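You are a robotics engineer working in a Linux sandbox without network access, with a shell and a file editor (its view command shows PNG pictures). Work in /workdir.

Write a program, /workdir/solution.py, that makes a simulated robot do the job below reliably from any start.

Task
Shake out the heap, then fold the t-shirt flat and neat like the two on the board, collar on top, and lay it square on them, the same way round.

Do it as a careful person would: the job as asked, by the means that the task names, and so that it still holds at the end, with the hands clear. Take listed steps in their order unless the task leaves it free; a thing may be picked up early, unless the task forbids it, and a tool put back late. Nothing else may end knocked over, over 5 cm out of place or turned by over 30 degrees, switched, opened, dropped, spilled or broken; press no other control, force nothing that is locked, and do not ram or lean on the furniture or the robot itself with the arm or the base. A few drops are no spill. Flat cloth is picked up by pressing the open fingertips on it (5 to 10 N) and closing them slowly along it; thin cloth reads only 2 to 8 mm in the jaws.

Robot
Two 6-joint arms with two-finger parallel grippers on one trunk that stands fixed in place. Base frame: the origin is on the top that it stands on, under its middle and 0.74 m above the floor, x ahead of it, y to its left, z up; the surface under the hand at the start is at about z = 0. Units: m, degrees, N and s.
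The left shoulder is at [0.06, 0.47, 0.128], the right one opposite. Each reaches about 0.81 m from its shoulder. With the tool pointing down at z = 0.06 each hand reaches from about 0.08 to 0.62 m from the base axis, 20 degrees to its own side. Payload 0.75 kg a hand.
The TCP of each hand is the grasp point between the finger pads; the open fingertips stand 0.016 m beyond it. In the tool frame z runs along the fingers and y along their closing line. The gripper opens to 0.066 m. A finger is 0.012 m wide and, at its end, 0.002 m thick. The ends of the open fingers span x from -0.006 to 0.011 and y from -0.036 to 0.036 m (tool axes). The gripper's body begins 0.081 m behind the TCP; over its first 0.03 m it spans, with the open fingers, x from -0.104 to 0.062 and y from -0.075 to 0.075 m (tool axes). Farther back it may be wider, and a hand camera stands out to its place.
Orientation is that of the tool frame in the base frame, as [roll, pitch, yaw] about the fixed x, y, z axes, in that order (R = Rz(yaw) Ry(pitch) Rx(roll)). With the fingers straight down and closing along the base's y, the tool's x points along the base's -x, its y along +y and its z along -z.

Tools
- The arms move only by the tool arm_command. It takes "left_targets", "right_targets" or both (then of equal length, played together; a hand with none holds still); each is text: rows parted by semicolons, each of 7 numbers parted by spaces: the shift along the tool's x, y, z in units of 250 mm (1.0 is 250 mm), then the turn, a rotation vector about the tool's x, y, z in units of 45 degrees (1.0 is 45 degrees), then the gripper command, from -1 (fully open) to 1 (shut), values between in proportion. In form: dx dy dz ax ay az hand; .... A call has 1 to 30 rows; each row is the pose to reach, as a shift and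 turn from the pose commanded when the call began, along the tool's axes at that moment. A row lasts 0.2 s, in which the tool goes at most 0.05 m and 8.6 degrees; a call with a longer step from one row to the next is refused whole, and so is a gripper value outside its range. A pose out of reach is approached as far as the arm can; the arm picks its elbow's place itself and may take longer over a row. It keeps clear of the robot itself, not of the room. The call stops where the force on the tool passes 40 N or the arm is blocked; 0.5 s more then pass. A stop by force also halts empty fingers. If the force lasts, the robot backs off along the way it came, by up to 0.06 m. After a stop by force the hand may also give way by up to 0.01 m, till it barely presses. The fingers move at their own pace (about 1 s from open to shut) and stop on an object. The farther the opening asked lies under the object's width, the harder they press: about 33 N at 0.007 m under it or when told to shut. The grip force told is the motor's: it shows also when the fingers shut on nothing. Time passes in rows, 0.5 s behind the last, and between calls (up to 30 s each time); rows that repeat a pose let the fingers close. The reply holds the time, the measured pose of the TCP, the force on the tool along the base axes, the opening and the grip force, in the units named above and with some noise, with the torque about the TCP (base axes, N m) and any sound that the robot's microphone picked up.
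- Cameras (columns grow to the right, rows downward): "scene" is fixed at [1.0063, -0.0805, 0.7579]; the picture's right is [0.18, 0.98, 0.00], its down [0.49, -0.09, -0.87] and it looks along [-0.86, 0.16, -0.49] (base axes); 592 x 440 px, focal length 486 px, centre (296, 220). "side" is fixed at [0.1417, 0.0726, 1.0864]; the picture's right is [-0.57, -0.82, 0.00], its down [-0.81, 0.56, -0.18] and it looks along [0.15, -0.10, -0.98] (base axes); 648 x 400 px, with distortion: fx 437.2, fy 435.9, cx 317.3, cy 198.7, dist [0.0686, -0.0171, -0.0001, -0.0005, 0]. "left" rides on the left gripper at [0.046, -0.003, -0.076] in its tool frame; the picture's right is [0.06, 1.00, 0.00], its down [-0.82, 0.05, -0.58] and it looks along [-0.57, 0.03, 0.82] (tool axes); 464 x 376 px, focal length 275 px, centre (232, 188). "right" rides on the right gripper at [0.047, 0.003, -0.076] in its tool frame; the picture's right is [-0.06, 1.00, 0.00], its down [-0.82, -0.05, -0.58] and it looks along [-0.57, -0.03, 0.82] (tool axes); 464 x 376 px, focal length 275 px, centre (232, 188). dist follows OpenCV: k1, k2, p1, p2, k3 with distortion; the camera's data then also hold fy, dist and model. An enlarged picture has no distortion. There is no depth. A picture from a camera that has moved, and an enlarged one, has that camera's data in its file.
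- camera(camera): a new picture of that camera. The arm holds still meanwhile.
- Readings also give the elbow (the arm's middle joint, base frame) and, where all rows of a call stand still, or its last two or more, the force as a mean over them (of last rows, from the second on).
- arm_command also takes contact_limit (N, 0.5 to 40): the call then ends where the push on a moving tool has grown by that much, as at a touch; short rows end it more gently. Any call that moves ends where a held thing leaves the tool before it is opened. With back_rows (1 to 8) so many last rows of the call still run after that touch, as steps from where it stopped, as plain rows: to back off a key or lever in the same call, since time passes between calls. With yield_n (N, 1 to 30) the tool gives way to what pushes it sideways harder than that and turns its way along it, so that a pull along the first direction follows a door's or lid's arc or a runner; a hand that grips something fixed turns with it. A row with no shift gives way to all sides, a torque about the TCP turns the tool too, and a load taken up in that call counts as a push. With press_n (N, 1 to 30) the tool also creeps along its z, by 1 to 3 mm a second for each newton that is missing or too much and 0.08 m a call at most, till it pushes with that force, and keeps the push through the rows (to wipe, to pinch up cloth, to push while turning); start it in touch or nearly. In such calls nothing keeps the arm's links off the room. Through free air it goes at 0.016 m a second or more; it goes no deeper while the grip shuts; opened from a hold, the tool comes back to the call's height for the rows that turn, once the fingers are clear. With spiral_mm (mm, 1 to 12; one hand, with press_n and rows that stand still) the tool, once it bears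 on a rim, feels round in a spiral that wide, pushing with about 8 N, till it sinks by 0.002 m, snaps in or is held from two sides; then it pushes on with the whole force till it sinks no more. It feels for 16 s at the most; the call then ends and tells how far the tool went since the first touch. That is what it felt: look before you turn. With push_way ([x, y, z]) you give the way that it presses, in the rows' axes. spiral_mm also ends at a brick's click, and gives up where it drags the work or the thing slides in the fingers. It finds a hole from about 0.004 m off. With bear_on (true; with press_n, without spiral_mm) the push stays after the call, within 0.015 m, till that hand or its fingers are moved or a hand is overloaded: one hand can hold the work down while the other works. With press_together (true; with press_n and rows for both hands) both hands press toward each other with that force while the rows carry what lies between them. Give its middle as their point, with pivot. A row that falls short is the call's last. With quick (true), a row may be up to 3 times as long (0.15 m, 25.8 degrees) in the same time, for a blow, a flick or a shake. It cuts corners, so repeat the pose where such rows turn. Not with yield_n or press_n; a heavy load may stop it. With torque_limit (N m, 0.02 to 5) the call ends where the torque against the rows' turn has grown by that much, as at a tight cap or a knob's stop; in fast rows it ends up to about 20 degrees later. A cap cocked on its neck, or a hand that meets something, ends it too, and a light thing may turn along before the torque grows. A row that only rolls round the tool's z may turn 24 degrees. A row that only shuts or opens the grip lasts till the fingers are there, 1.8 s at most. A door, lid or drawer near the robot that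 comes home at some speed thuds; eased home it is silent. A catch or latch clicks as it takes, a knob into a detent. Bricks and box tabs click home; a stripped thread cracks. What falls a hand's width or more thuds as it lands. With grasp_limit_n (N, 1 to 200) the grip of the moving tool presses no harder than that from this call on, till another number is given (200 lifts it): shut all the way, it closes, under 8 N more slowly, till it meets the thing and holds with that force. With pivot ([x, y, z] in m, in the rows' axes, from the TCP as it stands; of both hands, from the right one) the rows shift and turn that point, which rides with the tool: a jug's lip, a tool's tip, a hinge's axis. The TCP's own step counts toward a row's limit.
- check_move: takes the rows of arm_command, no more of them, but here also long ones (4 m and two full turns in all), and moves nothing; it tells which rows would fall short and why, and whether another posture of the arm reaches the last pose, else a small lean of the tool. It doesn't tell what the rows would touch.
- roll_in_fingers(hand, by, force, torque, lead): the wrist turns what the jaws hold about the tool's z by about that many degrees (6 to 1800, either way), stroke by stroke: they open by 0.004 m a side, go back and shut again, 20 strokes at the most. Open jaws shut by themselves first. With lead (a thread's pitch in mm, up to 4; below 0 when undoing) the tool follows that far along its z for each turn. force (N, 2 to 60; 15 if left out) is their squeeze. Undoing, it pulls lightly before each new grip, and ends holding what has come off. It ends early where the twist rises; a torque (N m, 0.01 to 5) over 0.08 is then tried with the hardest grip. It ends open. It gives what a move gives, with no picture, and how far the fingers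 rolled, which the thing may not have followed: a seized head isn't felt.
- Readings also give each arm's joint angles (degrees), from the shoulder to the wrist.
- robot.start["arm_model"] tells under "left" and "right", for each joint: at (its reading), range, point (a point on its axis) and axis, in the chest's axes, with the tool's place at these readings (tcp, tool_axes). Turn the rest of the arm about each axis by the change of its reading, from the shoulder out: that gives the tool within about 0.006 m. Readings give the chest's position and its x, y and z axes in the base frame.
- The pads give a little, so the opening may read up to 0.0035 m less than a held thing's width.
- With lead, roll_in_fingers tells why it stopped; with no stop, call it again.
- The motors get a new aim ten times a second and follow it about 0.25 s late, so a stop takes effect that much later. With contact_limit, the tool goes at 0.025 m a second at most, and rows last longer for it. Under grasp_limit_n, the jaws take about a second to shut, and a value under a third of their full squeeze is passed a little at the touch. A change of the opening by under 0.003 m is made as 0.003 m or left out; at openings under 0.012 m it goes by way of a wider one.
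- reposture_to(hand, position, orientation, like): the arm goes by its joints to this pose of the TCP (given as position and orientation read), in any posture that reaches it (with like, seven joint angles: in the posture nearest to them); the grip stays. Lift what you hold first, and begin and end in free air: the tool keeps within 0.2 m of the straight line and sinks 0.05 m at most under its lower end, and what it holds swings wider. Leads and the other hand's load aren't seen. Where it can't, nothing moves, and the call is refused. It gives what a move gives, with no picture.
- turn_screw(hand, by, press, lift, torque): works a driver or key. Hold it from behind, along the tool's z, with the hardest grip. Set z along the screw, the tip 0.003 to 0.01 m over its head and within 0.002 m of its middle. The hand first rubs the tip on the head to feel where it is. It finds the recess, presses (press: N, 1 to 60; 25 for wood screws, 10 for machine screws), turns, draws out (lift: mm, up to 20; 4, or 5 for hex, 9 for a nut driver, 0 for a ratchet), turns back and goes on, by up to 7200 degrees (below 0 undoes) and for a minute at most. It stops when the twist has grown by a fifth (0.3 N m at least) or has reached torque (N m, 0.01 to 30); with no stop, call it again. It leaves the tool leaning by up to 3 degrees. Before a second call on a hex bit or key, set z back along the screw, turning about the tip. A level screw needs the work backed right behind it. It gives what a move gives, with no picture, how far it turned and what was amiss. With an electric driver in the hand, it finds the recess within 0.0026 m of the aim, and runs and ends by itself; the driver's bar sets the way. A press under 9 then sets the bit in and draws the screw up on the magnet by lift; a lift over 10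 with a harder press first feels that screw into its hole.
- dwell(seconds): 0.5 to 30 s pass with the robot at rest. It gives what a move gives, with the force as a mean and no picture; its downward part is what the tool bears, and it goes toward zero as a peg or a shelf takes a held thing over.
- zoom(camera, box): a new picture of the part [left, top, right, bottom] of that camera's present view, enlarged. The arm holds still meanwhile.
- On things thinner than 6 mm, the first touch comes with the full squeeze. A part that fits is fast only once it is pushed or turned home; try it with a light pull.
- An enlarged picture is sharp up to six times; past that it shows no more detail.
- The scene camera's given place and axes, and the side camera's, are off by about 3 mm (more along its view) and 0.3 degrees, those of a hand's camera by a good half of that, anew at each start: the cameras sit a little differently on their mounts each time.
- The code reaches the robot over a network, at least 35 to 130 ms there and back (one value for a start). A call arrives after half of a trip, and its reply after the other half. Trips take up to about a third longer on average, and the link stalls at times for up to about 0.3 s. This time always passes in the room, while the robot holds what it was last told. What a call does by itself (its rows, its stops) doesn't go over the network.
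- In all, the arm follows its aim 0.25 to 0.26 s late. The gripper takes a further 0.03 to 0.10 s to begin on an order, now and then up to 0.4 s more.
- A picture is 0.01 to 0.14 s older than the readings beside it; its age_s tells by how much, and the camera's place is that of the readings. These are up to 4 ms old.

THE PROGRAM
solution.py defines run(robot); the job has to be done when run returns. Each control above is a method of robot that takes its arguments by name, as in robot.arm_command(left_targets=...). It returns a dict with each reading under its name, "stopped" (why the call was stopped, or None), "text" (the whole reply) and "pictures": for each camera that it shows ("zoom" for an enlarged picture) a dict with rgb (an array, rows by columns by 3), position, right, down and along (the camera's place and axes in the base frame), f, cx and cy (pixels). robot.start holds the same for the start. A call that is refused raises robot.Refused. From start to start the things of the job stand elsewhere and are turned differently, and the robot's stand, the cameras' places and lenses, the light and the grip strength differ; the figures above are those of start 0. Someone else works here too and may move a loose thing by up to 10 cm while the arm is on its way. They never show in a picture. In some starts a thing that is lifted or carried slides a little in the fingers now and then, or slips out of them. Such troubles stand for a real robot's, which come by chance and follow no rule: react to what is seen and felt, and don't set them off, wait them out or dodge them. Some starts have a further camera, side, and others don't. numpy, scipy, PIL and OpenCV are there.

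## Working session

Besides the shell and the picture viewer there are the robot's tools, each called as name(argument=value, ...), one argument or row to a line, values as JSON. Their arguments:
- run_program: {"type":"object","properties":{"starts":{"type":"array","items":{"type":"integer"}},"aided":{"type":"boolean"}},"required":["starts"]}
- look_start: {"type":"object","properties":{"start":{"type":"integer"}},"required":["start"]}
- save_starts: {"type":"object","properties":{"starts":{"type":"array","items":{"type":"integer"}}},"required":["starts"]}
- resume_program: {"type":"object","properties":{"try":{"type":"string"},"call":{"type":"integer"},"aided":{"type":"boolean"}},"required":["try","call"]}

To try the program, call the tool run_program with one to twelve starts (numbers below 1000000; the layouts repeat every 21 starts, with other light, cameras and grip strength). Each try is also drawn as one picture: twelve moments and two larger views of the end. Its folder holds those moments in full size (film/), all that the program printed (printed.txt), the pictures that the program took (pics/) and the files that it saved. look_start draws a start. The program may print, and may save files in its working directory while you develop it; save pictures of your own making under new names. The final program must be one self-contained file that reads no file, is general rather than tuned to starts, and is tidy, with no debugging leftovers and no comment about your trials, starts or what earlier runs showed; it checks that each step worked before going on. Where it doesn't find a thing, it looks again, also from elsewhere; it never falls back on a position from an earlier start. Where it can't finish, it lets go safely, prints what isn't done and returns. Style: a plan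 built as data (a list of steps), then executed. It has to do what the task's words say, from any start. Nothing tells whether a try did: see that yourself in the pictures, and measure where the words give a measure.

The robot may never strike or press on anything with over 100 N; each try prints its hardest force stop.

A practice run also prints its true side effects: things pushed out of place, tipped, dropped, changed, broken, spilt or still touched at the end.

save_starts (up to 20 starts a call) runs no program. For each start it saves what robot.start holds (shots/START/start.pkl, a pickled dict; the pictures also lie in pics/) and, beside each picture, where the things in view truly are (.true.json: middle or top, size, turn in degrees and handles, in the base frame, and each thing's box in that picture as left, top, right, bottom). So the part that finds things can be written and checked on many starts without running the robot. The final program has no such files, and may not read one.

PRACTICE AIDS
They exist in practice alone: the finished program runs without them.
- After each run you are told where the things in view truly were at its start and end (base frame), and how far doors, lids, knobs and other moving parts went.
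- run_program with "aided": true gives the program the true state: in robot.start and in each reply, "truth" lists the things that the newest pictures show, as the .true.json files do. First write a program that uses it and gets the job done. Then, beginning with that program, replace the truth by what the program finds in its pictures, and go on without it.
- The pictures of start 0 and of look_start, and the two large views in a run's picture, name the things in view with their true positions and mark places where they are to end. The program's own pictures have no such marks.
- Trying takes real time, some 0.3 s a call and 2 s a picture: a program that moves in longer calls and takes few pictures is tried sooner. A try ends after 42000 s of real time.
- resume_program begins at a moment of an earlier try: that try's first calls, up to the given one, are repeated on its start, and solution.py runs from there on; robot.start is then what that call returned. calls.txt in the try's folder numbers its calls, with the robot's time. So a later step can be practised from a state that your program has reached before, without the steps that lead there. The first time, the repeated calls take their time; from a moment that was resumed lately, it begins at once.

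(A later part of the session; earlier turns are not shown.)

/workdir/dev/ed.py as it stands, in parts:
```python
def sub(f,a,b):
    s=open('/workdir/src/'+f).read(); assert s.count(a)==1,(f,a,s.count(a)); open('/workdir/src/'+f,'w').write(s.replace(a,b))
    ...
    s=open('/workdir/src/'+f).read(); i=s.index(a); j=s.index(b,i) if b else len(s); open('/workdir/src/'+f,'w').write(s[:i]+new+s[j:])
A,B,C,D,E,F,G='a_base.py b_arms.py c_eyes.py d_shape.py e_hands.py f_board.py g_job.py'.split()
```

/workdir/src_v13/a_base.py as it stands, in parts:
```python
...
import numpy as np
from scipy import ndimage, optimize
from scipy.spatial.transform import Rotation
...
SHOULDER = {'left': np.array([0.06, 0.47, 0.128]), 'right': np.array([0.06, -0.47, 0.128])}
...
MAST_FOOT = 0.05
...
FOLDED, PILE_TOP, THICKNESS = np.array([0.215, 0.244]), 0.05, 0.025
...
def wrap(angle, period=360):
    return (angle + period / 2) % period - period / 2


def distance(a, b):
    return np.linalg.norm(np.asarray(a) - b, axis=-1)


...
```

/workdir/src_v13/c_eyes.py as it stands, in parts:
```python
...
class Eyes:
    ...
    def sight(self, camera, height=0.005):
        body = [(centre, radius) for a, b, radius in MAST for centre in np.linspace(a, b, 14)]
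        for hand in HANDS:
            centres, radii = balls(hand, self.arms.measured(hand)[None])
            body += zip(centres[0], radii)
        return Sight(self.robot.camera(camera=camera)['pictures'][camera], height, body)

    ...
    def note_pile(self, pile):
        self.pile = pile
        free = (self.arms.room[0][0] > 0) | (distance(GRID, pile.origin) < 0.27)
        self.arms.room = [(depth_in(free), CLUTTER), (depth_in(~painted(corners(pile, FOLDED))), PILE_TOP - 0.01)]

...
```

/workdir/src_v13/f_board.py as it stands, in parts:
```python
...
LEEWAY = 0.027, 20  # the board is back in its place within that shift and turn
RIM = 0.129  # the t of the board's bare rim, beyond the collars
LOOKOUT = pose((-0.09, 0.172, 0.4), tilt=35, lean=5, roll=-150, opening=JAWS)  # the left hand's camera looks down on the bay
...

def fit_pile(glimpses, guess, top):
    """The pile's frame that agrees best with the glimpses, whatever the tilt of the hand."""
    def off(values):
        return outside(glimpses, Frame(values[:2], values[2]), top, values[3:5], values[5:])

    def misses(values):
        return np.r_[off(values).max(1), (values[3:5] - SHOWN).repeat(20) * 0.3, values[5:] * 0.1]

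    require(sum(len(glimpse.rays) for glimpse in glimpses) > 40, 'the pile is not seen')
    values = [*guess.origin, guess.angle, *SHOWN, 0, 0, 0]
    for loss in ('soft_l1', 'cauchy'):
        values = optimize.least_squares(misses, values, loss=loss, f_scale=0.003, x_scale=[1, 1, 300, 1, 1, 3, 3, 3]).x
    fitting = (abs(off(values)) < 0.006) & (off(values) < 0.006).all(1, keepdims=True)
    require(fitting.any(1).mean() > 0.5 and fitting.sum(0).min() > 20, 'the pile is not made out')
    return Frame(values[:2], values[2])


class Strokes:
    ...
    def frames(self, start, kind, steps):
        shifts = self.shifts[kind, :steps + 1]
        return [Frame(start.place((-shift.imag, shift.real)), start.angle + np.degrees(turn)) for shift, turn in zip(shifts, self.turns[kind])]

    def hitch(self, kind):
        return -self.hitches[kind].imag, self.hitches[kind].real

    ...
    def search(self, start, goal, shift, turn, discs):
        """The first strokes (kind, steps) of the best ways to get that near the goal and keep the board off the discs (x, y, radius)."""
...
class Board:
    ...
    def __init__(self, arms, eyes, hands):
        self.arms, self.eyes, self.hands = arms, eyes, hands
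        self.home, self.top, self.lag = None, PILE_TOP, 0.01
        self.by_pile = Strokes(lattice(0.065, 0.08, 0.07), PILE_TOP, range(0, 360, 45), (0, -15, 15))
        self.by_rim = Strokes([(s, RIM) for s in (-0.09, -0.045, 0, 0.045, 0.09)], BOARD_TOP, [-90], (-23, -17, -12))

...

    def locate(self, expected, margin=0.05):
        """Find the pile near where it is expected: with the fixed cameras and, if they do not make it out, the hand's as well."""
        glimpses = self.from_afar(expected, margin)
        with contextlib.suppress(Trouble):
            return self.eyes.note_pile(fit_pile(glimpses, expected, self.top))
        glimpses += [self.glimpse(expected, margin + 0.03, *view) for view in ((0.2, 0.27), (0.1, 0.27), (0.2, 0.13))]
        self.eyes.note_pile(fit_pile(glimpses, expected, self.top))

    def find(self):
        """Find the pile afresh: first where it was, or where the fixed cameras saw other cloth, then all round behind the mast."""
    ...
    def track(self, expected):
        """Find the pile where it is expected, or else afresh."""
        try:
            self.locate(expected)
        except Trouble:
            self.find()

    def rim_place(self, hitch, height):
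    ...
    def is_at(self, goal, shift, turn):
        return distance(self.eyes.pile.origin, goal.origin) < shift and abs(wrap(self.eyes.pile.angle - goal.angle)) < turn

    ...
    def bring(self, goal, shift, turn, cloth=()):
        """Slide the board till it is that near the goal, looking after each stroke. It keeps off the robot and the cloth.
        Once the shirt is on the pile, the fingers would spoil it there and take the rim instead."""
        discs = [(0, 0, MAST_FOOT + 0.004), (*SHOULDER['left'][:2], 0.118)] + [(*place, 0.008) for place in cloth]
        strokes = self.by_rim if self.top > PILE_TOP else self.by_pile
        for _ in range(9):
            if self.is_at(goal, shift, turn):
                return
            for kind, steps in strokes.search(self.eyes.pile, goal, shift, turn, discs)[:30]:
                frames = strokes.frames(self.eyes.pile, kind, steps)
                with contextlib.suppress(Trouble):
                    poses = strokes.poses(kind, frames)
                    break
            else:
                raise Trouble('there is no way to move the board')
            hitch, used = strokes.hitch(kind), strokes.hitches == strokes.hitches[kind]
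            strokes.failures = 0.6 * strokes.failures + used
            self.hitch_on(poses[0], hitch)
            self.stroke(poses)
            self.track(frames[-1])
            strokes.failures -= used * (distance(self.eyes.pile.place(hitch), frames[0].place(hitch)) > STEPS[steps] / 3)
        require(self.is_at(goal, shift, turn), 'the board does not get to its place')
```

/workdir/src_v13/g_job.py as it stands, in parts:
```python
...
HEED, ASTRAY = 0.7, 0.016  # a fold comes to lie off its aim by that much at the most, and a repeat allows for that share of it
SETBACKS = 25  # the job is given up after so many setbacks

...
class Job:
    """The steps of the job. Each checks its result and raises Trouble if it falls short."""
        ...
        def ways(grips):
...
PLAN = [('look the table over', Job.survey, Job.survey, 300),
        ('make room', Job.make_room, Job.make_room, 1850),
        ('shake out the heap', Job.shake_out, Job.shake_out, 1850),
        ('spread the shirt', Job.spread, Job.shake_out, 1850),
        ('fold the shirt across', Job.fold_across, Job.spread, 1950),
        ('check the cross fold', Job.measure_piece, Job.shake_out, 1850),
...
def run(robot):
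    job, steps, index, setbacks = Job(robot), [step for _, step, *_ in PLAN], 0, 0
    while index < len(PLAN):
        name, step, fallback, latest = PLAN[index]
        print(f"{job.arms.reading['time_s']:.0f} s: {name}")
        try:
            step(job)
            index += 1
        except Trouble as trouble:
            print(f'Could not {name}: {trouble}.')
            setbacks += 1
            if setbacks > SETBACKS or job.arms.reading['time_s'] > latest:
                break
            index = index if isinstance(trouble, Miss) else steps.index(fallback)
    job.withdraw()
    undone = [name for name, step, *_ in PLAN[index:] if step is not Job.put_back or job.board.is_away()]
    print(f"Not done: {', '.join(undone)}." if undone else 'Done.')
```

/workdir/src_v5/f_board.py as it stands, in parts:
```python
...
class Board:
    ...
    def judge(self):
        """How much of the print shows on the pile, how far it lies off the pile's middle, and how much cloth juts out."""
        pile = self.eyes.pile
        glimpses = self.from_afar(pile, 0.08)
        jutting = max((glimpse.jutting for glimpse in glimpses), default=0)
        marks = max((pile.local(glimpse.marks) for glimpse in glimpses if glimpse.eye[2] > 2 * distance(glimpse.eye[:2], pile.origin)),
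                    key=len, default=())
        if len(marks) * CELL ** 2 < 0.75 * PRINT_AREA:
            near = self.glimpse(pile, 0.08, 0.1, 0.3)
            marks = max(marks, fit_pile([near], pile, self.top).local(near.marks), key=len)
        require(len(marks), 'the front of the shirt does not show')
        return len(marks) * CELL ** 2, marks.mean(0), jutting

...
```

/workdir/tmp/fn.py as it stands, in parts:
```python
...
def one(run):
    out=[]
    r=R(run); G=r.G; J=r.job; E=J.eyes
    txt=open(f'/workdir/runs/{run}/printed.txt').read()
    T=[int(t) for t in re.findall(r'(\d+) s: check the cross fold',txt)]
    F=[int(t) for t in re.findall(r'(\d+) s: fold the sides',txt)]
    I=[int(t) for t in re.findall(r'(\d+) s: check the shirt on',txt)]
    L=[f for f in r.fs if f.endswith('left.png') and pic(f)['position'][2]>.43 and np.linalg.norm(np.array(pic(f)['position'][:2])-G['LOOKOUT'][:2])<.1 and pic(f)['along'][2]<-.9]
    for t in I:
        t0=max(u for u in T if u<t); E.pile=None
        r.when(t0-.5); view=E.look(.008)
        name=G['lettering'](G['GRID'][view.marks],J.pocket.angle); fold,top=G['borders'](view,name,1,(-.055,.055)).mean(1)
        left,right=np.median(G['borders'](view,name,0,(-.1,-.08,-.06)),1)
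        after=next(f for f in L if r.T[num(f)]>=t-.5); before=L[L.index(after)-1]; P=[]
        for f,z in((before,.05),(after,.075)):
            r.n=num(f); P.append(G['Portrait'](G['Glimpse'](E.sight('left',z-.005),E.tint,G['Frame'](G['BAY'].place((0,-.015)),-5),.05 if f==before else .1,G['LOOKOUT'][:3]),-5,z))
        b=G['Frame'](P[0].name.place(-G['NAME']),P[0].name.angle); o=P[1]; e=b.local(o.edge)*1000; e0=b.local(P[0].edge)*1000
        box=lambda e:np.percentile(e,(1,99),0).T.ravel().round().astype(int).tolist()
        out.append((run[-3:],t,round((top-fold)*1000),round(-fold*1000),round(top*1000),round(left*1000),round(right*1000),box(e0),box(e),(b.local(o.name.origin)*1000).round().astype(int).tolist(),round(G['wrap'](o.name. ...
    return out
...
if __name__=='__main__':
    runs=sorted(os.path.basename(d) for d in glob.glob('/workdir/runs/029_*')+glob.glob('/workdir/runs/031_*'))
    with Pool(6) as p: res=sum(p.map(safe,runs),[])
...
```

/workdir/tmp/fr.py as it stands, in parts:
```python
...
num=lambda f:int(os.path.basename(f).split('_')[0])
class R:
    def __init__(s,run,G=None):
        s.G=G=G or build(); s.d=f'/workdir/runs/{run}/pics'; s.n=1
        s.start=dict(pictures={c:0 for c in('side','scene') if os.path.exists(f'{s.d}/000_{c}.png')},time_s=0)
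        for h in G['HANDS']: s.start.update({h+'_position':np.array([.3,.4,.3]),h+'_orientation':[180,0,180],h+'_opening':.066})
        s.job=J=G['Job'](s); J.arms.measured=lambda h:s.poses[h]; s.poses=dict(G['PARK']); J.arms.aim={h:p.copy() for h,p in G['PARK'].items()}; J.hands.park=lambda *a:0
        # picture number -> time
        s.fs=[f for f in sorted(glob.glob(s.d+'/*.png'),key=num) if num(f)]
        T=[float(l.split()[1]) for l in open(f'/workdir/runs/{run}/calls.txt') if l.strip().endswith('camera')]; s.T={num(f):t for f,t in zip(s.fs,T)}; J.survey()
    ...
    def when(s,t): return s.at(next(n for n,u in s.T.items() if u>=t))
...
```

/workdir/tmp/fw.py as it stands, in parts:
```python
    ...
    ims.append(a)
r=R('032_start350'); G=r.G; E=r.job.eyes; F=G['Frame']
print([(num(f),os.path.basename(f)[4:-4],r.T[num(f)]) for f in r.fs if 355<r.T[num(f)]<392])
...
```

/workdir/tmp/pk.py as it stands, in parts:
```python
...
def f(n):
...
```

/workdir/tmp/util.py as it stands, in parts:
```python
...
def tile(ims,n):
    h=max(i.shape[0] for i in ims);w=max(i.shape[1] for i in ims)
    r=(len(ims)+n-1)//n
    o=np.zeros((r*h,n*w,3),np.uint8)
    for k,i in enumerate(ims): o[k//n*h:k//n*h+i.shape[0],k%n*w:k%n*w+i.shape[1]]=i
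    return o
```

View /workdir/tmp/o.png

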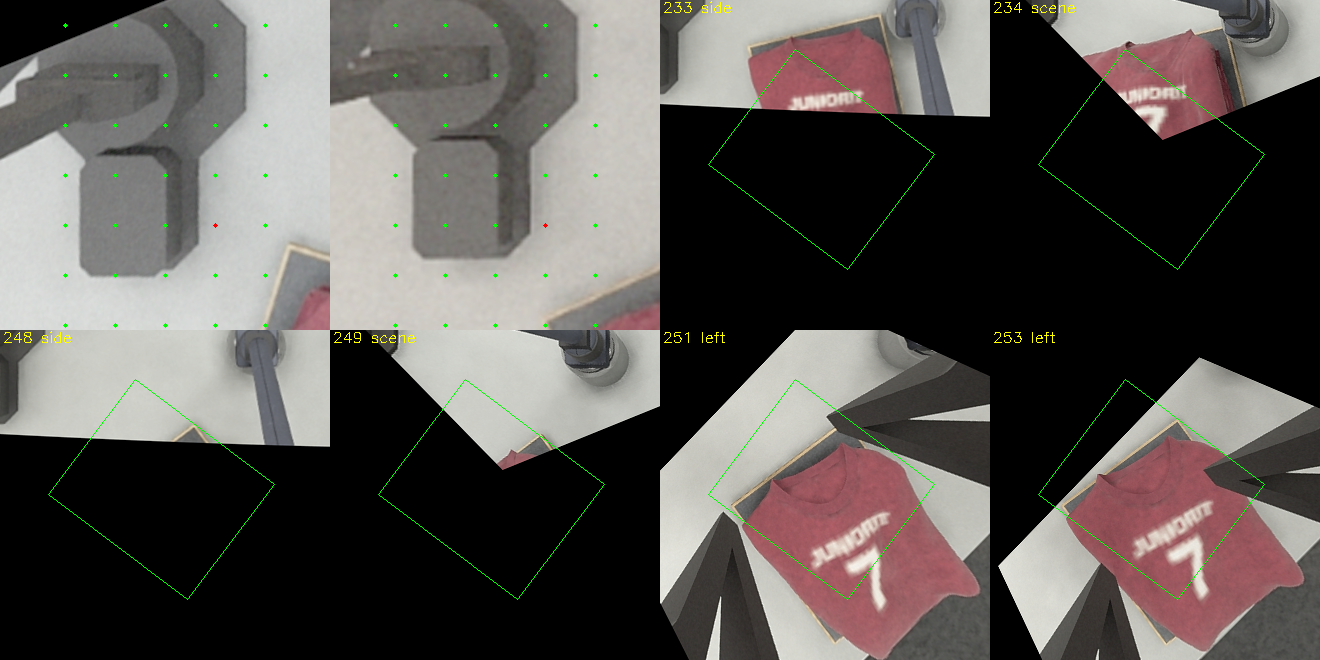

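```bash
cd /workdir/tmp; cat > fx.py <<'EOF'
from fr import *
np.set_printoptions(precision=3,suppress=True,linewidth=150)
r=R('032_start350'); G=r.G; J=r.job; E=J.eyes; B=J.board; F=G['Frame']
sh=lambda f:f'({f.origin[0]:.3f},{f.origin[1]:.3f},{f.angle:.0f})'
def tip(f):
    p=pic(f); return np.array(p['position'])+.1*np.array(p['along'])
cam=r.camera
def camera(camera):
    o=cam(camera); r.n=num(r.last)+1; return o
r.camera=camera
def gf(there,expected,margin):
    s=E.sight('left',B.top-.005); return G['Glimpse'](s,E.tint,expected,margin,tip(r.last))
B.glimpse_from=gf
fp=G['fit_pile']
def fit(gl,guess,top):
    def off(v): return G['outside'](gl,F(v[:2],v[2]),top,v[3:5],v[5:])
    def misses(v): return np.r_[off(v).max(1),(v[3:5]-G['SHOWN']).repeat(20)*.3,v[5:]*.1]
    if sum(len(g.rays) for g in gl)>40:
        v=[*guess.origin,guess.angle,*G['SHOWN'],0,0,0]
        for loss in('soft_l1','cauchy'): v=G['optimize'].least_squares(misses,v,loss=loss,f_scale=.003,x_scale=[1,1,300,1,1,3,3,3]).x
        o=off(v); print('   fit',num(r.last),len(gl),'from',sh(guess),'->',v,[ (round(((abs(o)<t)&(o<t).all(1,keepdims=True)).any(1).mean(),2)) for t in(.006,.009,.012)],((abs(o)<.006)&(o<.006).all(1,keepdims=True)).sum(0))
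    return fp(gl,guess,top)
G['fit_pile']=fit
r.when(188.5); B.find(); home=E.pile; print('home',sh(home))
B.top=.075
r.n=233; B.locate(F((-.13,.17),10)); print('before last',sh(E.pile))
discs=[(0,0,.054),(.06,.47,.118)]
for k,st in B.by_rim.search(E.pile,home,*G['LEEWAY'],discs)[:4]: print(' plan',B.by_rim.hitch(k),B.by_rim.ways[k],st,sh(B.by_rim.frames(E.pile,k,st)[-1]))
k,st=B.by_rim.search(E.pile,home,*G['LEEWAY'],discs)[0]
r.n=248
try: B.track(B.by_rim.frames(E.pile,k,st)[-1]); print('tracked',sh(E.pile))
except G['Trouble'] as e: print(e)
EOF
python fx.py 2>&1 | cut -c1-220
```

```text
   fit 127 3 from (-0.225,0.173,50) -> [-0.235  0.164 51.75   0.209  0.23   0.     0.02   0.006] [np.float64(0.91), np.float64(0.98), np.float64(1.0)] [170 158]
home (-0.235,0.164,52)
   fit 234 2 from (-0.130,0.170,10) -> [-0.158  0.145 15.204  0.21   0.231  0.     0.     0.   ] [np.float64(0.73), np.float64(0.86), np.float64(0.92)] [29 42]
before last (-0.158,0.145,15)
 plan (np.float64(-0.045), np.float64(0.129)) 165.0 10 (-0.286,0.104,28)
 plan (np.float64(-0.045), np.float64(0.129)) 150.0 13 (-0.313,0.119,38)
 plan (np.float64(-0.045), np.float64(0.129)) 165.0 13 (-0.323,0.087,32)
 plan (np.float64(-0.045), np.float64(0.129)) 150.0 12 (-0.302,0.123,36)
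   fit 255 3 from (-0.286,0.104,28) -> [-0.302  0.113 40.735  0.213  0.234 -0.053 -0.016  0.002] [np.float64(0.44), np.float64(0.5), np.float64(0.57)] [128  56]
   fit 268 3 from (-0.308,0.129,34) -> [-0.332  0.148 41.884  0.21   0.233  0.097  0.099  0.008] [np.float64(0.46), np.float64(0.54), np.float64(0.59)] [131  57]
   fit 281 3 from (-0.307,0.129,34) -> [-0.335  0.149 41.976  0.211  0.234  0.105  0.115  0.017] [np.float64(0.45), np.float64(0.52), np.float64(0.58)] [128  60]
   fit 294 3 from (-0.308,0.129,34) -> [-0.335  0.152 42.457  0.213  0.232  0.118  0.118  0.024] [np.float64(0.44), np.float64(0.52), np.float64(0.59)] [131  61]
   fit 307 3 from (-0.325,0.128,145) -> [ -0.344   0.205 130.379   0.211   0.217   0.287   0.19   -0.004] [np.float64(0.41), np.float64(0.49), np.float64(0.56)] [ 55 110]
   fit 320 3 from (-0.304,0.122,-56) -> [ -0.322   0.175 -51.525   0.208   0.215   0.165   0.106   0.004] [np.float64(0.42), np.float64(0.51), np.float64(0.57)] [ 64 115]
the pile is not found
```

```bash
cd /workdir; cat > tmp/e24.py <<'EOF'
from ed import *
F_='f_board.py'
sub(F_,'''RIM = 0.129''','''FEET = [(0, 0, MAST_FOOT + 0.004), (0.06, 0.47, 0.118), (-0.075, 0.47, 0.078)]  # the mast, the left arm and the housing behind it, as x, y, radius
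RIM = 0.129''')
sub(F_,'''        discs = [(0, 0, MAST_FOOT + 0.004), (*SHOULDER['left'][:2], 0.118)] + [(*place, 0.008) for place in cloth]
        strokes = self.by_rim if self.top > PILE_TOP else self.by_pile
''','''        discs = FEET + [(*place, 0.008) for place in cloth]
        strokes = self.by_rim if self.top > PILE_TOP else self.by_pile
        if self.lost:
            with contextlib.suppress(Trouble):
                self.track(self.eyes.pile)
''')
sub(F_,'''            strokes.failures = 0.6 * strokes.failures + used
''','''            strokes.failures, self.lost = 0.6 * strokes.failures + used, True
''')
sub(F_,'''def fit_pile(glimpses, guess, top):
    """The pile's frame that agrees best with the glimpses, whatever the tilt of the hand."""''','''def fit_pile(glimpses, guess, top, share=0.5):
    """The pile's frame that agrees best with the glimpses, whatever the tilt of the hand. That share of their rays must fit."""''')
sub(F_,'fitting.any(1).mean() > 0.5 and','fitting.any(1).mean() > share and')
sub(F_,'self.home, self.top, self.lag = None, PILE_TOP, 0.01','self.home, self.top, self.lag, self.lost = None, PILE_TOP, 0.01, False')
sub(F_,'def locate(self, expected, margin=0.05):','def locate(self, expected, share=0.5, margin=0.05):')
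sub(F_,'''        self.eyes.note_pile(fit_pile(glimpses, expected, self.top))

    def find''','''        self.eyes.note_pile(fit_pile(glimpses, expected, self.top, share))

    def find''')
sub(F_,'''        """Find the pile where it is expected, or else afresh."""
        try:
            self.locate(expected)
        except Trouble:
            self.find()
''','''        """Find the pile where it is expected, or else afresh. The new shirt's outline is less true than that of the others."""
        self.eyes.note_pile(expected)
        try:
            self.locate(expected, 0.3 if self.top > PILE_TOP else 0.5)
        except Trouble:
            self.find()
        self.lost = False
''')
sub(F_,'''        return distance(self.eyes.pile.origin, goal.origin) < shift and abs(wrap(self.eyes.pile.angle - goal.angle)) < turn''','''        pile = self.eyes.pile
        return not self.lost and distance(pile.origin, goal.origin) < shift and abs(wrap(pile.angle - goal.angle)) < turn''')
sub(G,'SETBACKS = 25  # the job is given up after so many setbacks','SETBACKS = 8  # the job is given up after so many setbacks in one step')
sub(G,"Job(robot), [step for _, step, *_ in PLAN], 0, 0","Job(robot), [step for _, step, *_ in PLAN], 0, [0] * len(PLAN)")
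sub(G,'''            setbacks += 1
            if setbacks > SETBACKS or''','''            setbacks[index] += 1
            if setbacks[index] > SETBACKS or''')
EOF
PYTHONPATH=dev python tmp/e24.py; python dev/build.py final; cd tmp; python fx.py 2>&1 | tail -2 | cut -c1-200; sed -n 1,40p mc.py | cut -c1-220
```

```text
1603 lines
  File "f_board.py", line 177, in locate
TypeError: fit() takes 3 positional arguments but 4 were given
"""planner-only Monte Carlo of Board.bring by the rim: python mc.py [odd]"""
import sys,os,time; os.environ['OPENBLAS_NUM_THREADS']='1'; sys.path[:0]=['/workdir/sim']
from h import build
import numpy as np
exec([l for l in open('/workdir/tmp/reh.py') if l.startswith('PILES')][0])
ODD='odd' in sys.argv; FETCH='fetch' in sys.argv
def one(n):
    G=build(eval(os.environ.get('OVER','{}'))); F=G['Frame']; rg=np.random.RandomState(n); x,y,a=PILES[n%21]; home=F((x,y),a)
    E=type('E',(),{})(); B=G['Board'](None,E,None); B.top=.05 if FETCH else .075; cnt=[0]; worst=[9]; t0=time.process_time()
    def gap(f):
        o=[]
        for X,Y,r in [(0,0,.05),(.06,.47,.115)]:
            l=abs(f.local((X,Y)))-G['BOARD']/2; o.append(np.linalg.norm(np.maximum(l,0))-r)
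        return min(o)
    while True:
        E.pile=F(home.origin+rg.normal(0,.015,2),a+rg.choice([-40,-30,30])) if ODD else home if FETCH else F(G['BAY'].origin+rg.uniform(-.013,.013,2),-5+rg.uniform(-7,7))
        if gap(E.pile)>0 or FETCH: break
    if 'pen' in sys.argv: B.by_rim.failures+=np.repeat([2,2,0,0,2] if n%2 else rg.randint(0,4,5),24)
    B.hitch_on=B.stroke=lambda *a:0
    def track(f):
        d=f.origin-E.pile.origin; L=np.linalg.norm(d); cnt[0]+=1
        E.pile=F(f.origin+d*rg.normal(0,.05)+rg.normal(0,.003+.02*L,2),f.angle+rg.normal(0,1+12*L)); worst[0]=min(worst[0],gap(E.pile))
    B.track=track; ok=''
    try: B.bring(G['BAY'],.018,8) if FETCH else B.bring(home,.027,20)
    except G['Trouble'] as e: ok='F' if 'get to' in str(e) else 'N'
    return cnt[0],ok,worst[0],(time.process_time()-t0)/max(cnt[0],1)
if __name__=='__main__':
    from multiprocessing import Pool
    with Pool(2) as p: R=p.map(one,range(int(os.environ.get('N',42))),1)
    print(' '.join(f'{c}{ok}' for c,ok,*_ in R)); print('mean',np.mean([r[0] for r in R]).round(2),'fails',sum(bool(r[1]) for r in R),'hits>5mm',sum(r[2]<-.005 for r in R),'cpu',np.mean([r[3] for r in R]).round(2))
```

```bash
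cd /workdir/tmp; sed -e "s#glob.glob('/workdir/runs/029_\*')+glob.glob('/workdir/runs/031_\*')#glob.glob('/workdir/runs/032_*')#" -e "s#out.append((run\[-3:\],t,#a=inframe(after,b.origin,b.angle,.07,210,.34); im=a[0].copy(); im=np.clip((im.astype('f4')-np.median(im[70:-70,52:70],(0,1)))*1.8+(150,70,80),0,255).astype('u1'); cv2.polylines(im,[np.array([a[1](q) for q in G['corners'](b,G['FOLDED'])])],True,(0,255,0),1); cv2.putText(im,f'{run[-3:]} {t}',(2,12),0,.5,(0,0,255),1); cv2.imwrite(f'lk_{run[-3:]}_{t:04d}.png',im[...,::-1]); out.append((run[-3:],t,#" fn.py > fn2.py; rm -f lk_*; python fn2.py 2>&1 | tail -20; python - <<'EOF'
from res import *
cv2.imwrite('o.png',tile([cv2.imread(f) for f in sorted(glob.glob('lk_*'))],6))
EOF
```

```text
345 302 248 136 112 -172 192 [-107, 104, -120, 120] [-111, 103, -135, 138] [12, 18] -10
346 259 251 119 132 -182 203 [-106, 108, -121, 122] [-117, 102, -132, 129] [5, 3] -2
347 271 253 120 133 -132 187 [-106, 105, -120, 120] [-100, 114, -131, 120] [5, -7] 1
348 601 254 132 122 -170 169 [-103, 109, -119, 123] [-114, 111, -131, 144] [-5, 20] -5
348 1816 248 114 134 -167 184 [-104, 107, -120, 121] [-109, 117, -120, 127] [1, 2] -2
349 291 251 123 128 -182 217 [-103, 118, -124, 131] [-112, 115, -131, 142] [-6, 8] -6
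350 324 262 153 108 -188 191 [-107, 106, -121, 121] [-108, 120, -135, 128] [3, 23] -6
351 283 262 149 113 -178 184 [-103, 112, -122, 121] [-109, 113, -126, 143] [1, 36] -1
351 638 250 121 129 -204 155 [-102, 115, -120, 122] [-110, 115, -120, 146] [-5, 17] -3
351 1414 258 141 116 -191 161 [-104, 115, -120, 121] [-105, 123, -125, 142] [6, 21] -6
352 296 237 131 105 -185 196 [-105, 107, -119, 120] [-112, 115, -124, 124] [-5, 18] -6
353 419 254 138 116 -182 178 [-103, 107, -124, 118] [-101, 118, -123, 126] [8, 24] -3
354 514 264 156 108 -177 176 [-105, 106, -119, 121] [-94, 122, -141, 124] [0, 18] 0
355 641 243 137 106 -177 199 [-105, 109, -124, 119] [-101, 115, -129, 115] [11, 12] -2
356 294 245 128 116 -178 209 [-104, 111, -122, 120] [-103, 122, -119, 119] [10, 2] 2
356 1375 250 141 109 -168 195 [-105, 110, -120, 119] [-97, 117, -132, 120] [1, 14] 7
356 1667 240 117 123 -171 185 [-104, 110, -120, 121] [-99, 117, -136, 120] [4, -4] 2
```

View /workdir/tmp/o.png

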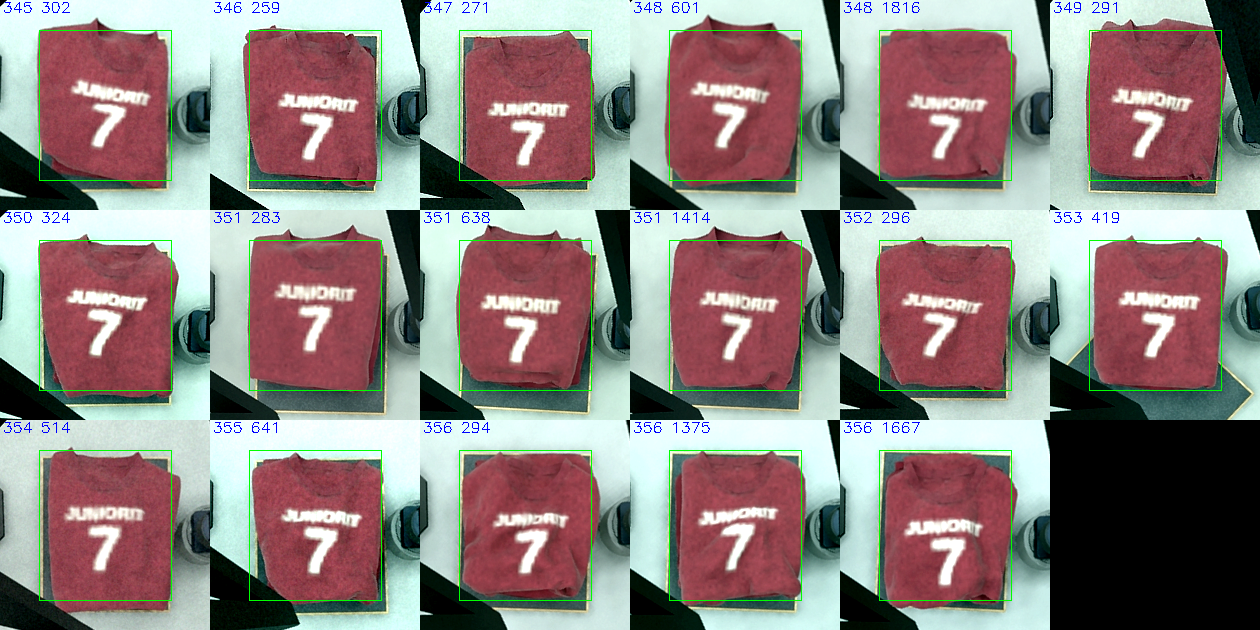

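```bash
cd /workdir; ls; wc -l solution.py src/*
```

```text
dev
hist
pics
runs
shots
sim
solution.py
src
src_v1
src_v10
src_v11
src_v12
src_v13
src_v3
src_v4
src_v5
src_v6
src_v7
src_v8
src_v9
start0
tmp
  1603 solution.py
   173 src/a_base.py
   222 src/b_arms.py
   160 src/c_eyes.py
   122 src/d_shape.py
   229 src/e_hands.py
   297 src/f_board.py
   392 src/g_job.py
  3198 total
```

```bash
cd /workdir; cat tmp/reh.py; cat dev/build.py
```

```text
"""rehearse all motions of fold stage without cloth"""
import sys,pickle,time,traceback,os; os.environ['OPENBLAS_NUM_THREADS']='1'; sys.path[:0]=['/workdir/sim']
from h import build
import numpy as np
PILES=[(-.30,.14,29),(-.215,.145,53),(-.22,.17,58),(-.24,.16,37),(-.34,.15,41),(-.27,.21,50),(-.27,.16,28),(-.33,.2,38),(-.27,.086,50),(-.3,.17,56),(-.3,.2,20),(-.3,.16,24),(-.28,.235,25),(-.29,.07,57),(-.24,.157,53),(-.2,.1,50),(-.27,.22,73),(-.34,.19,55),(-.255,.23,48),(-.33,.17,48),(-.31,.22,18)]
MODE=os.environ.get('MODE','cloth board'); NOISE=float(os.environ.get('NOISE',1))
class Rob:
    def __init__(s,n): s.start=pickle.load(open(f"/workdir/shots/{n}/start.pkl",'rb'))
    def camera(s,camera): return s.start
def one(n):
    G=build(eval(os.environ.get('OVER','{}'))); out=[]; globals().update({k:G[k] for k in('Frame','HANDS','Trouble')})
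    job=G['Job'](Rob(n)); A=job.arms; job.hands.park=lambda *a:0; job.survey(); del job.hands.park; S=job.sites; worst=[9,'']; room0=A.room; rows_n=[0]
    def send(rows,options):
        allr={h:rows.get(h,np.tile(A.aim[h],(len(next(iter(rows.values()))),1))) for h in HANDS}; rows_n[0]+=len(allr['left'])+1.5
        for nm,g in [(h,G['clearance'](h,rows[h],A.room)) for h in rows]+[('gap',G['gap_between'](allr))]:
            if g.min()<worst[0]: p=allr.get(nm,allr['left'])[g.argmin()]; worst[:]=g.min(),f"{nm[0]}:{[f.name for f in traceback.extract_stack()[-4:-2]]}{p[:3].round(2)}{p[3:6].round().astype(int)}".replace("'",'')
        for h,p in rows.items(): A.aim[h]=p[-1].copy()
        return True
    A.send=send; A.measured=lambda h:A.aim[h]; A.holds=lambda h:A.aim[h][6]==0; job.eyes.has_moved=lambda *a:False; job.eyes.look=lambda *a:type('V',(),{'cloth':0})
    job.view=None; ch=job.hands.cheapest; why=['']
    def ch2(o,*a):
        try: return ch(o,*a)
        except Trouble:
            why[0]=' '.join(f"{h[0]}{p[0,:3].round(2)} {G['clearance'](h,p,A.room).max()*1000:.0f}/{G['clearance'](h,p,[]).max()*1000:.0f} r{abs(p[:,5]).min():.0f}" for h,(p,c) in o.items()); raise
    job.hands.cheapest=ch2
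    rg=np.random.RandomState(n); x,y,a=PILES[n%21]; B=job.board; strokes=[0]
    def locate(e,m=0): job.eyes.note_pile(Frame(e.origin+rg.normal(0,.005,2)*NOISE,e.angle+rg.normal(0,2)*NOISE)); strokes[0]+=1; job.hands.park()
    B.locate=locate; B.press=lambda spot:A.move(G['leg']({'left':spot},.08),strictly=True); B.rim_place=lambda h,z:job.eyes.pile.place(h); B.find=lambda:job.eyes.note_pile(Frame((x,y),a)); job.inspect=B.portrait=lambda:0
    class Sh(Frame):
        def __init__(s,f,up=True):
            super().__init__(f.origin+rg.normal(0,.008,2)*NOISE,f.angle+rg.normal(0,3)*NOISE); s.face_up=up
            s.marks=s.place([(u,t) for u in np.arange(-.06,.061,.004) for t in (.115,.121,.127)]+[(u,t) for u in (-.01,0,.01) for t in np.arange(.033,.1,.004)])
        def side_grips(s,side,inboard,*a): return s.place((G['SIDE_GRIPS']+[(0,0),(-inboard,.3*inboard)])*(side,1))
    G['borders']=lambda v,f,axis,l:np.array([[-.168]*len(l),[.168]*len(l)] if axis==0 else [[-.24]*len(l),[.21]*len(l)])
    G['span_hem']=lambda *a:True
    def stage(name,fn):
        worst[:]=9,''; rows_n[0]=0; strokes[0]=0
        try: fn(); job.hands.park(); out.append(f'{name} {worst[0]*1000:.0f}'+(worst[1] if worst[0]<0 else '')+(f' x{strokes[0]}' if strokes[0] else ''))
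        except Trouble as e:
            w='/'.join([f.name for f in traceback.extract_tb(e.__traceback__)][2:5]); out.append(f'FAIL {name} {str(e)[-9:]} {w} {why[0]}'); A.aim.update({h:G['PARK'][h].copy() for h in HANDS})
    f=job.berth; hem=Frame(job.runway.place((0,.226)),job.runway.angle)
    def side(f,up):
        job.shirt=Sh(f,up); ok=[]
        for sd,ib in [(a,b) for a in (-1,1) for b in (0,.04,.08)]:
            try: job.laid=[]; ok.append(job.by_side(sd,ib))
            except Trouble: pass
        if not ok: raise Trouble('no side')
        c,poses,how=min(ok,key=lambda p:p[0]); out.append(f'{len(ok)}{how[0][0]}{how[2]:.3f}'); job.hands.pinch(poses,None); job.lay(*how)
    def hemlay():
        F=S.landing(.42); T=G['Tip']; e=((.2,0),(0,.2)); tips=[T(F.place((s,.23)),-F.axes[1],.5,e) for s in(-.15,.15)]
        c,poses,how=job.by_corners(tips,0); job.hands.pinch(poses,None); job.lay(*how)
    def blindlay(w):
        F=S.landing(.43); T=G['Tip']; e=((.1,0),(0,.1)); tips=[T(F.place((s,.2)),-F.axes[1],.5,e) for s in(-.15,.12)]; G['span_hem']=lambda *a:False
        c,poses,how=job.by_corners(tips,0); G['span_hem']=lambda *a:True; job.hands.pinch(poses,None); job.lay('blind',None,w,.39 if w>.42 else .49)
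    def mid(f):
        job.laid=['hem']; job.view=type('V',(),{'marks':np.ones(700)}); job.shirt=Sh(f); job.find_shirt=lambda:0; job.fold_across()
    job.hands.park()
    def trail(h,down=False):
        ok=np.argwhere(S.access[h]>.02); P=G['GRID'][tuple(ok[rg.randint(len(ok))])]
        try: poses,_=job.hands.pinches({h:(P,G['heading'](rg.uniform(0,360)))})
        except Trouble: return
        job.hands.pinch(poses,None); job.take_aside() if down else job.trail(h)
    if 'trail' in MODE:
        out.append(' '.join(f"{np.linalg.norm(np.r_[S.lane(h).place((0,t)),z]-G['SHOULDER'][h]):.3f}" for h in HANDS for t,z in((.38,.61),(.48,.51))))
        for h in HANDS*3: stage(h[0],lambda:trail(h))
        for h in HANDS: stage('d'+h[0],lambda:trail(h,True))
    if 'lays' in MODE:
        stage('b43',lambda:blindlay(.43)); stage('b35',lambda:blindlay(.35)); stage('H',hemlay); stage('Hup',lambda:side(hem,True)); stage('Hdn',lambda:side(hem,False)); stage('Bup',lambda:side(f,True)); stage('Bdn',lambda:side(f,False)); stage('HX',lambda:mid(hem))
    job.grips=np.array([.022,float(os.environ.get('GRIP',.19))]); job.measure_piece=lambda:0; job.piece=job.pocket; job.name_height=float(os.environ.get("NH",.133)); job.lay_drift=np.array(eval(os.environ.get("LD","(0,0)")),float)
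    if 'cloth' in MODE: stage('X',lambda:mid(f))
    job.view=type('V',(),{'cloth':G['painted'](job.pocket.place([(-.168,0),(.168,0),(.168,.08),(.212,.055),(.265,.155),(.05,.24),(-.265,.155)]))})
    if 'board' in MODE: stage('fetch',job.fetch)
    else: B.home=Frame((x,y),a); job.eyes.note_pile(Frame(G['BAY'].origin+rg.uniform(-.014,.014,2)*NOISE,G['BAY'].angle+rg.uniform(-8,8)*NOISE))
    if 'cloth' in MODE: stage('Z',lambda:(job.fold_sides(),A.move(*job.hands.release(['left']),G['leg']({'left':G['LOOKOUT']},.5,swing=True)),out.append(str((A.aim['left']-G['LOOKOUT']).round()[3:6]))))
    if 'board' in MODE: B.top=.075; stage('back',job.put_back); out.append(f'{(job.eyes.pile.origin-B.home.origin).round(3)} {job.eyes.pile.angle-B.home.angle:.0f}')
    return f'{n} '+' | '.join(out)
if __name__=='__main__':
    from multiprocessing import Pool
    with Pool(2) as p: print('\n'.join(p.map(one,[int(a) for a in sys.argv[1:]] or range(21),1)))
"""python dev/build.py final | dev CAP=.. SOFT=.. [start:K=V,K=V ...]"""
import sys,os,pickle
src='\n\n\n'.join(open('/workdir/src/'+f).read().strip('\n') for f in sorted(os.listdir('/workdir/src')) if f.endswith('.py'))+'\n'
if sys.argv[1]!='final':
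    o=dict(CAP=150,SOFT=(),SNAP=True,TRUE=False); V={}
    for a in sys.argv[2:]:
        if a.split(':')[0].isdigit():
            n,v=a.split(':',1); c=pickle.load(open(f'/workdir/shots/{n}/start.pkl','rb'))['pictures']['scene']['position']
            V[round(float(c[0]),3),round(float(c[1]),3)]=eval(f'dict({v})')
        else: k,v=a.split('=',1); o[k]=eval(v)
    if 'TAIL' in o: src+=open('/workdir/dev/'+o['TAIL']).read()
    src+=open('/workdir/dev/shim.py').read()+''.join(f'{k} = {v!r}\n' for k,v in o.items())+f'VARIANTS = {V!r}\n'
open('/workdir/solution.py','w').write(src); compile(src,'solution.py','exec'); print(len(src.splitlines()),'lines')
```

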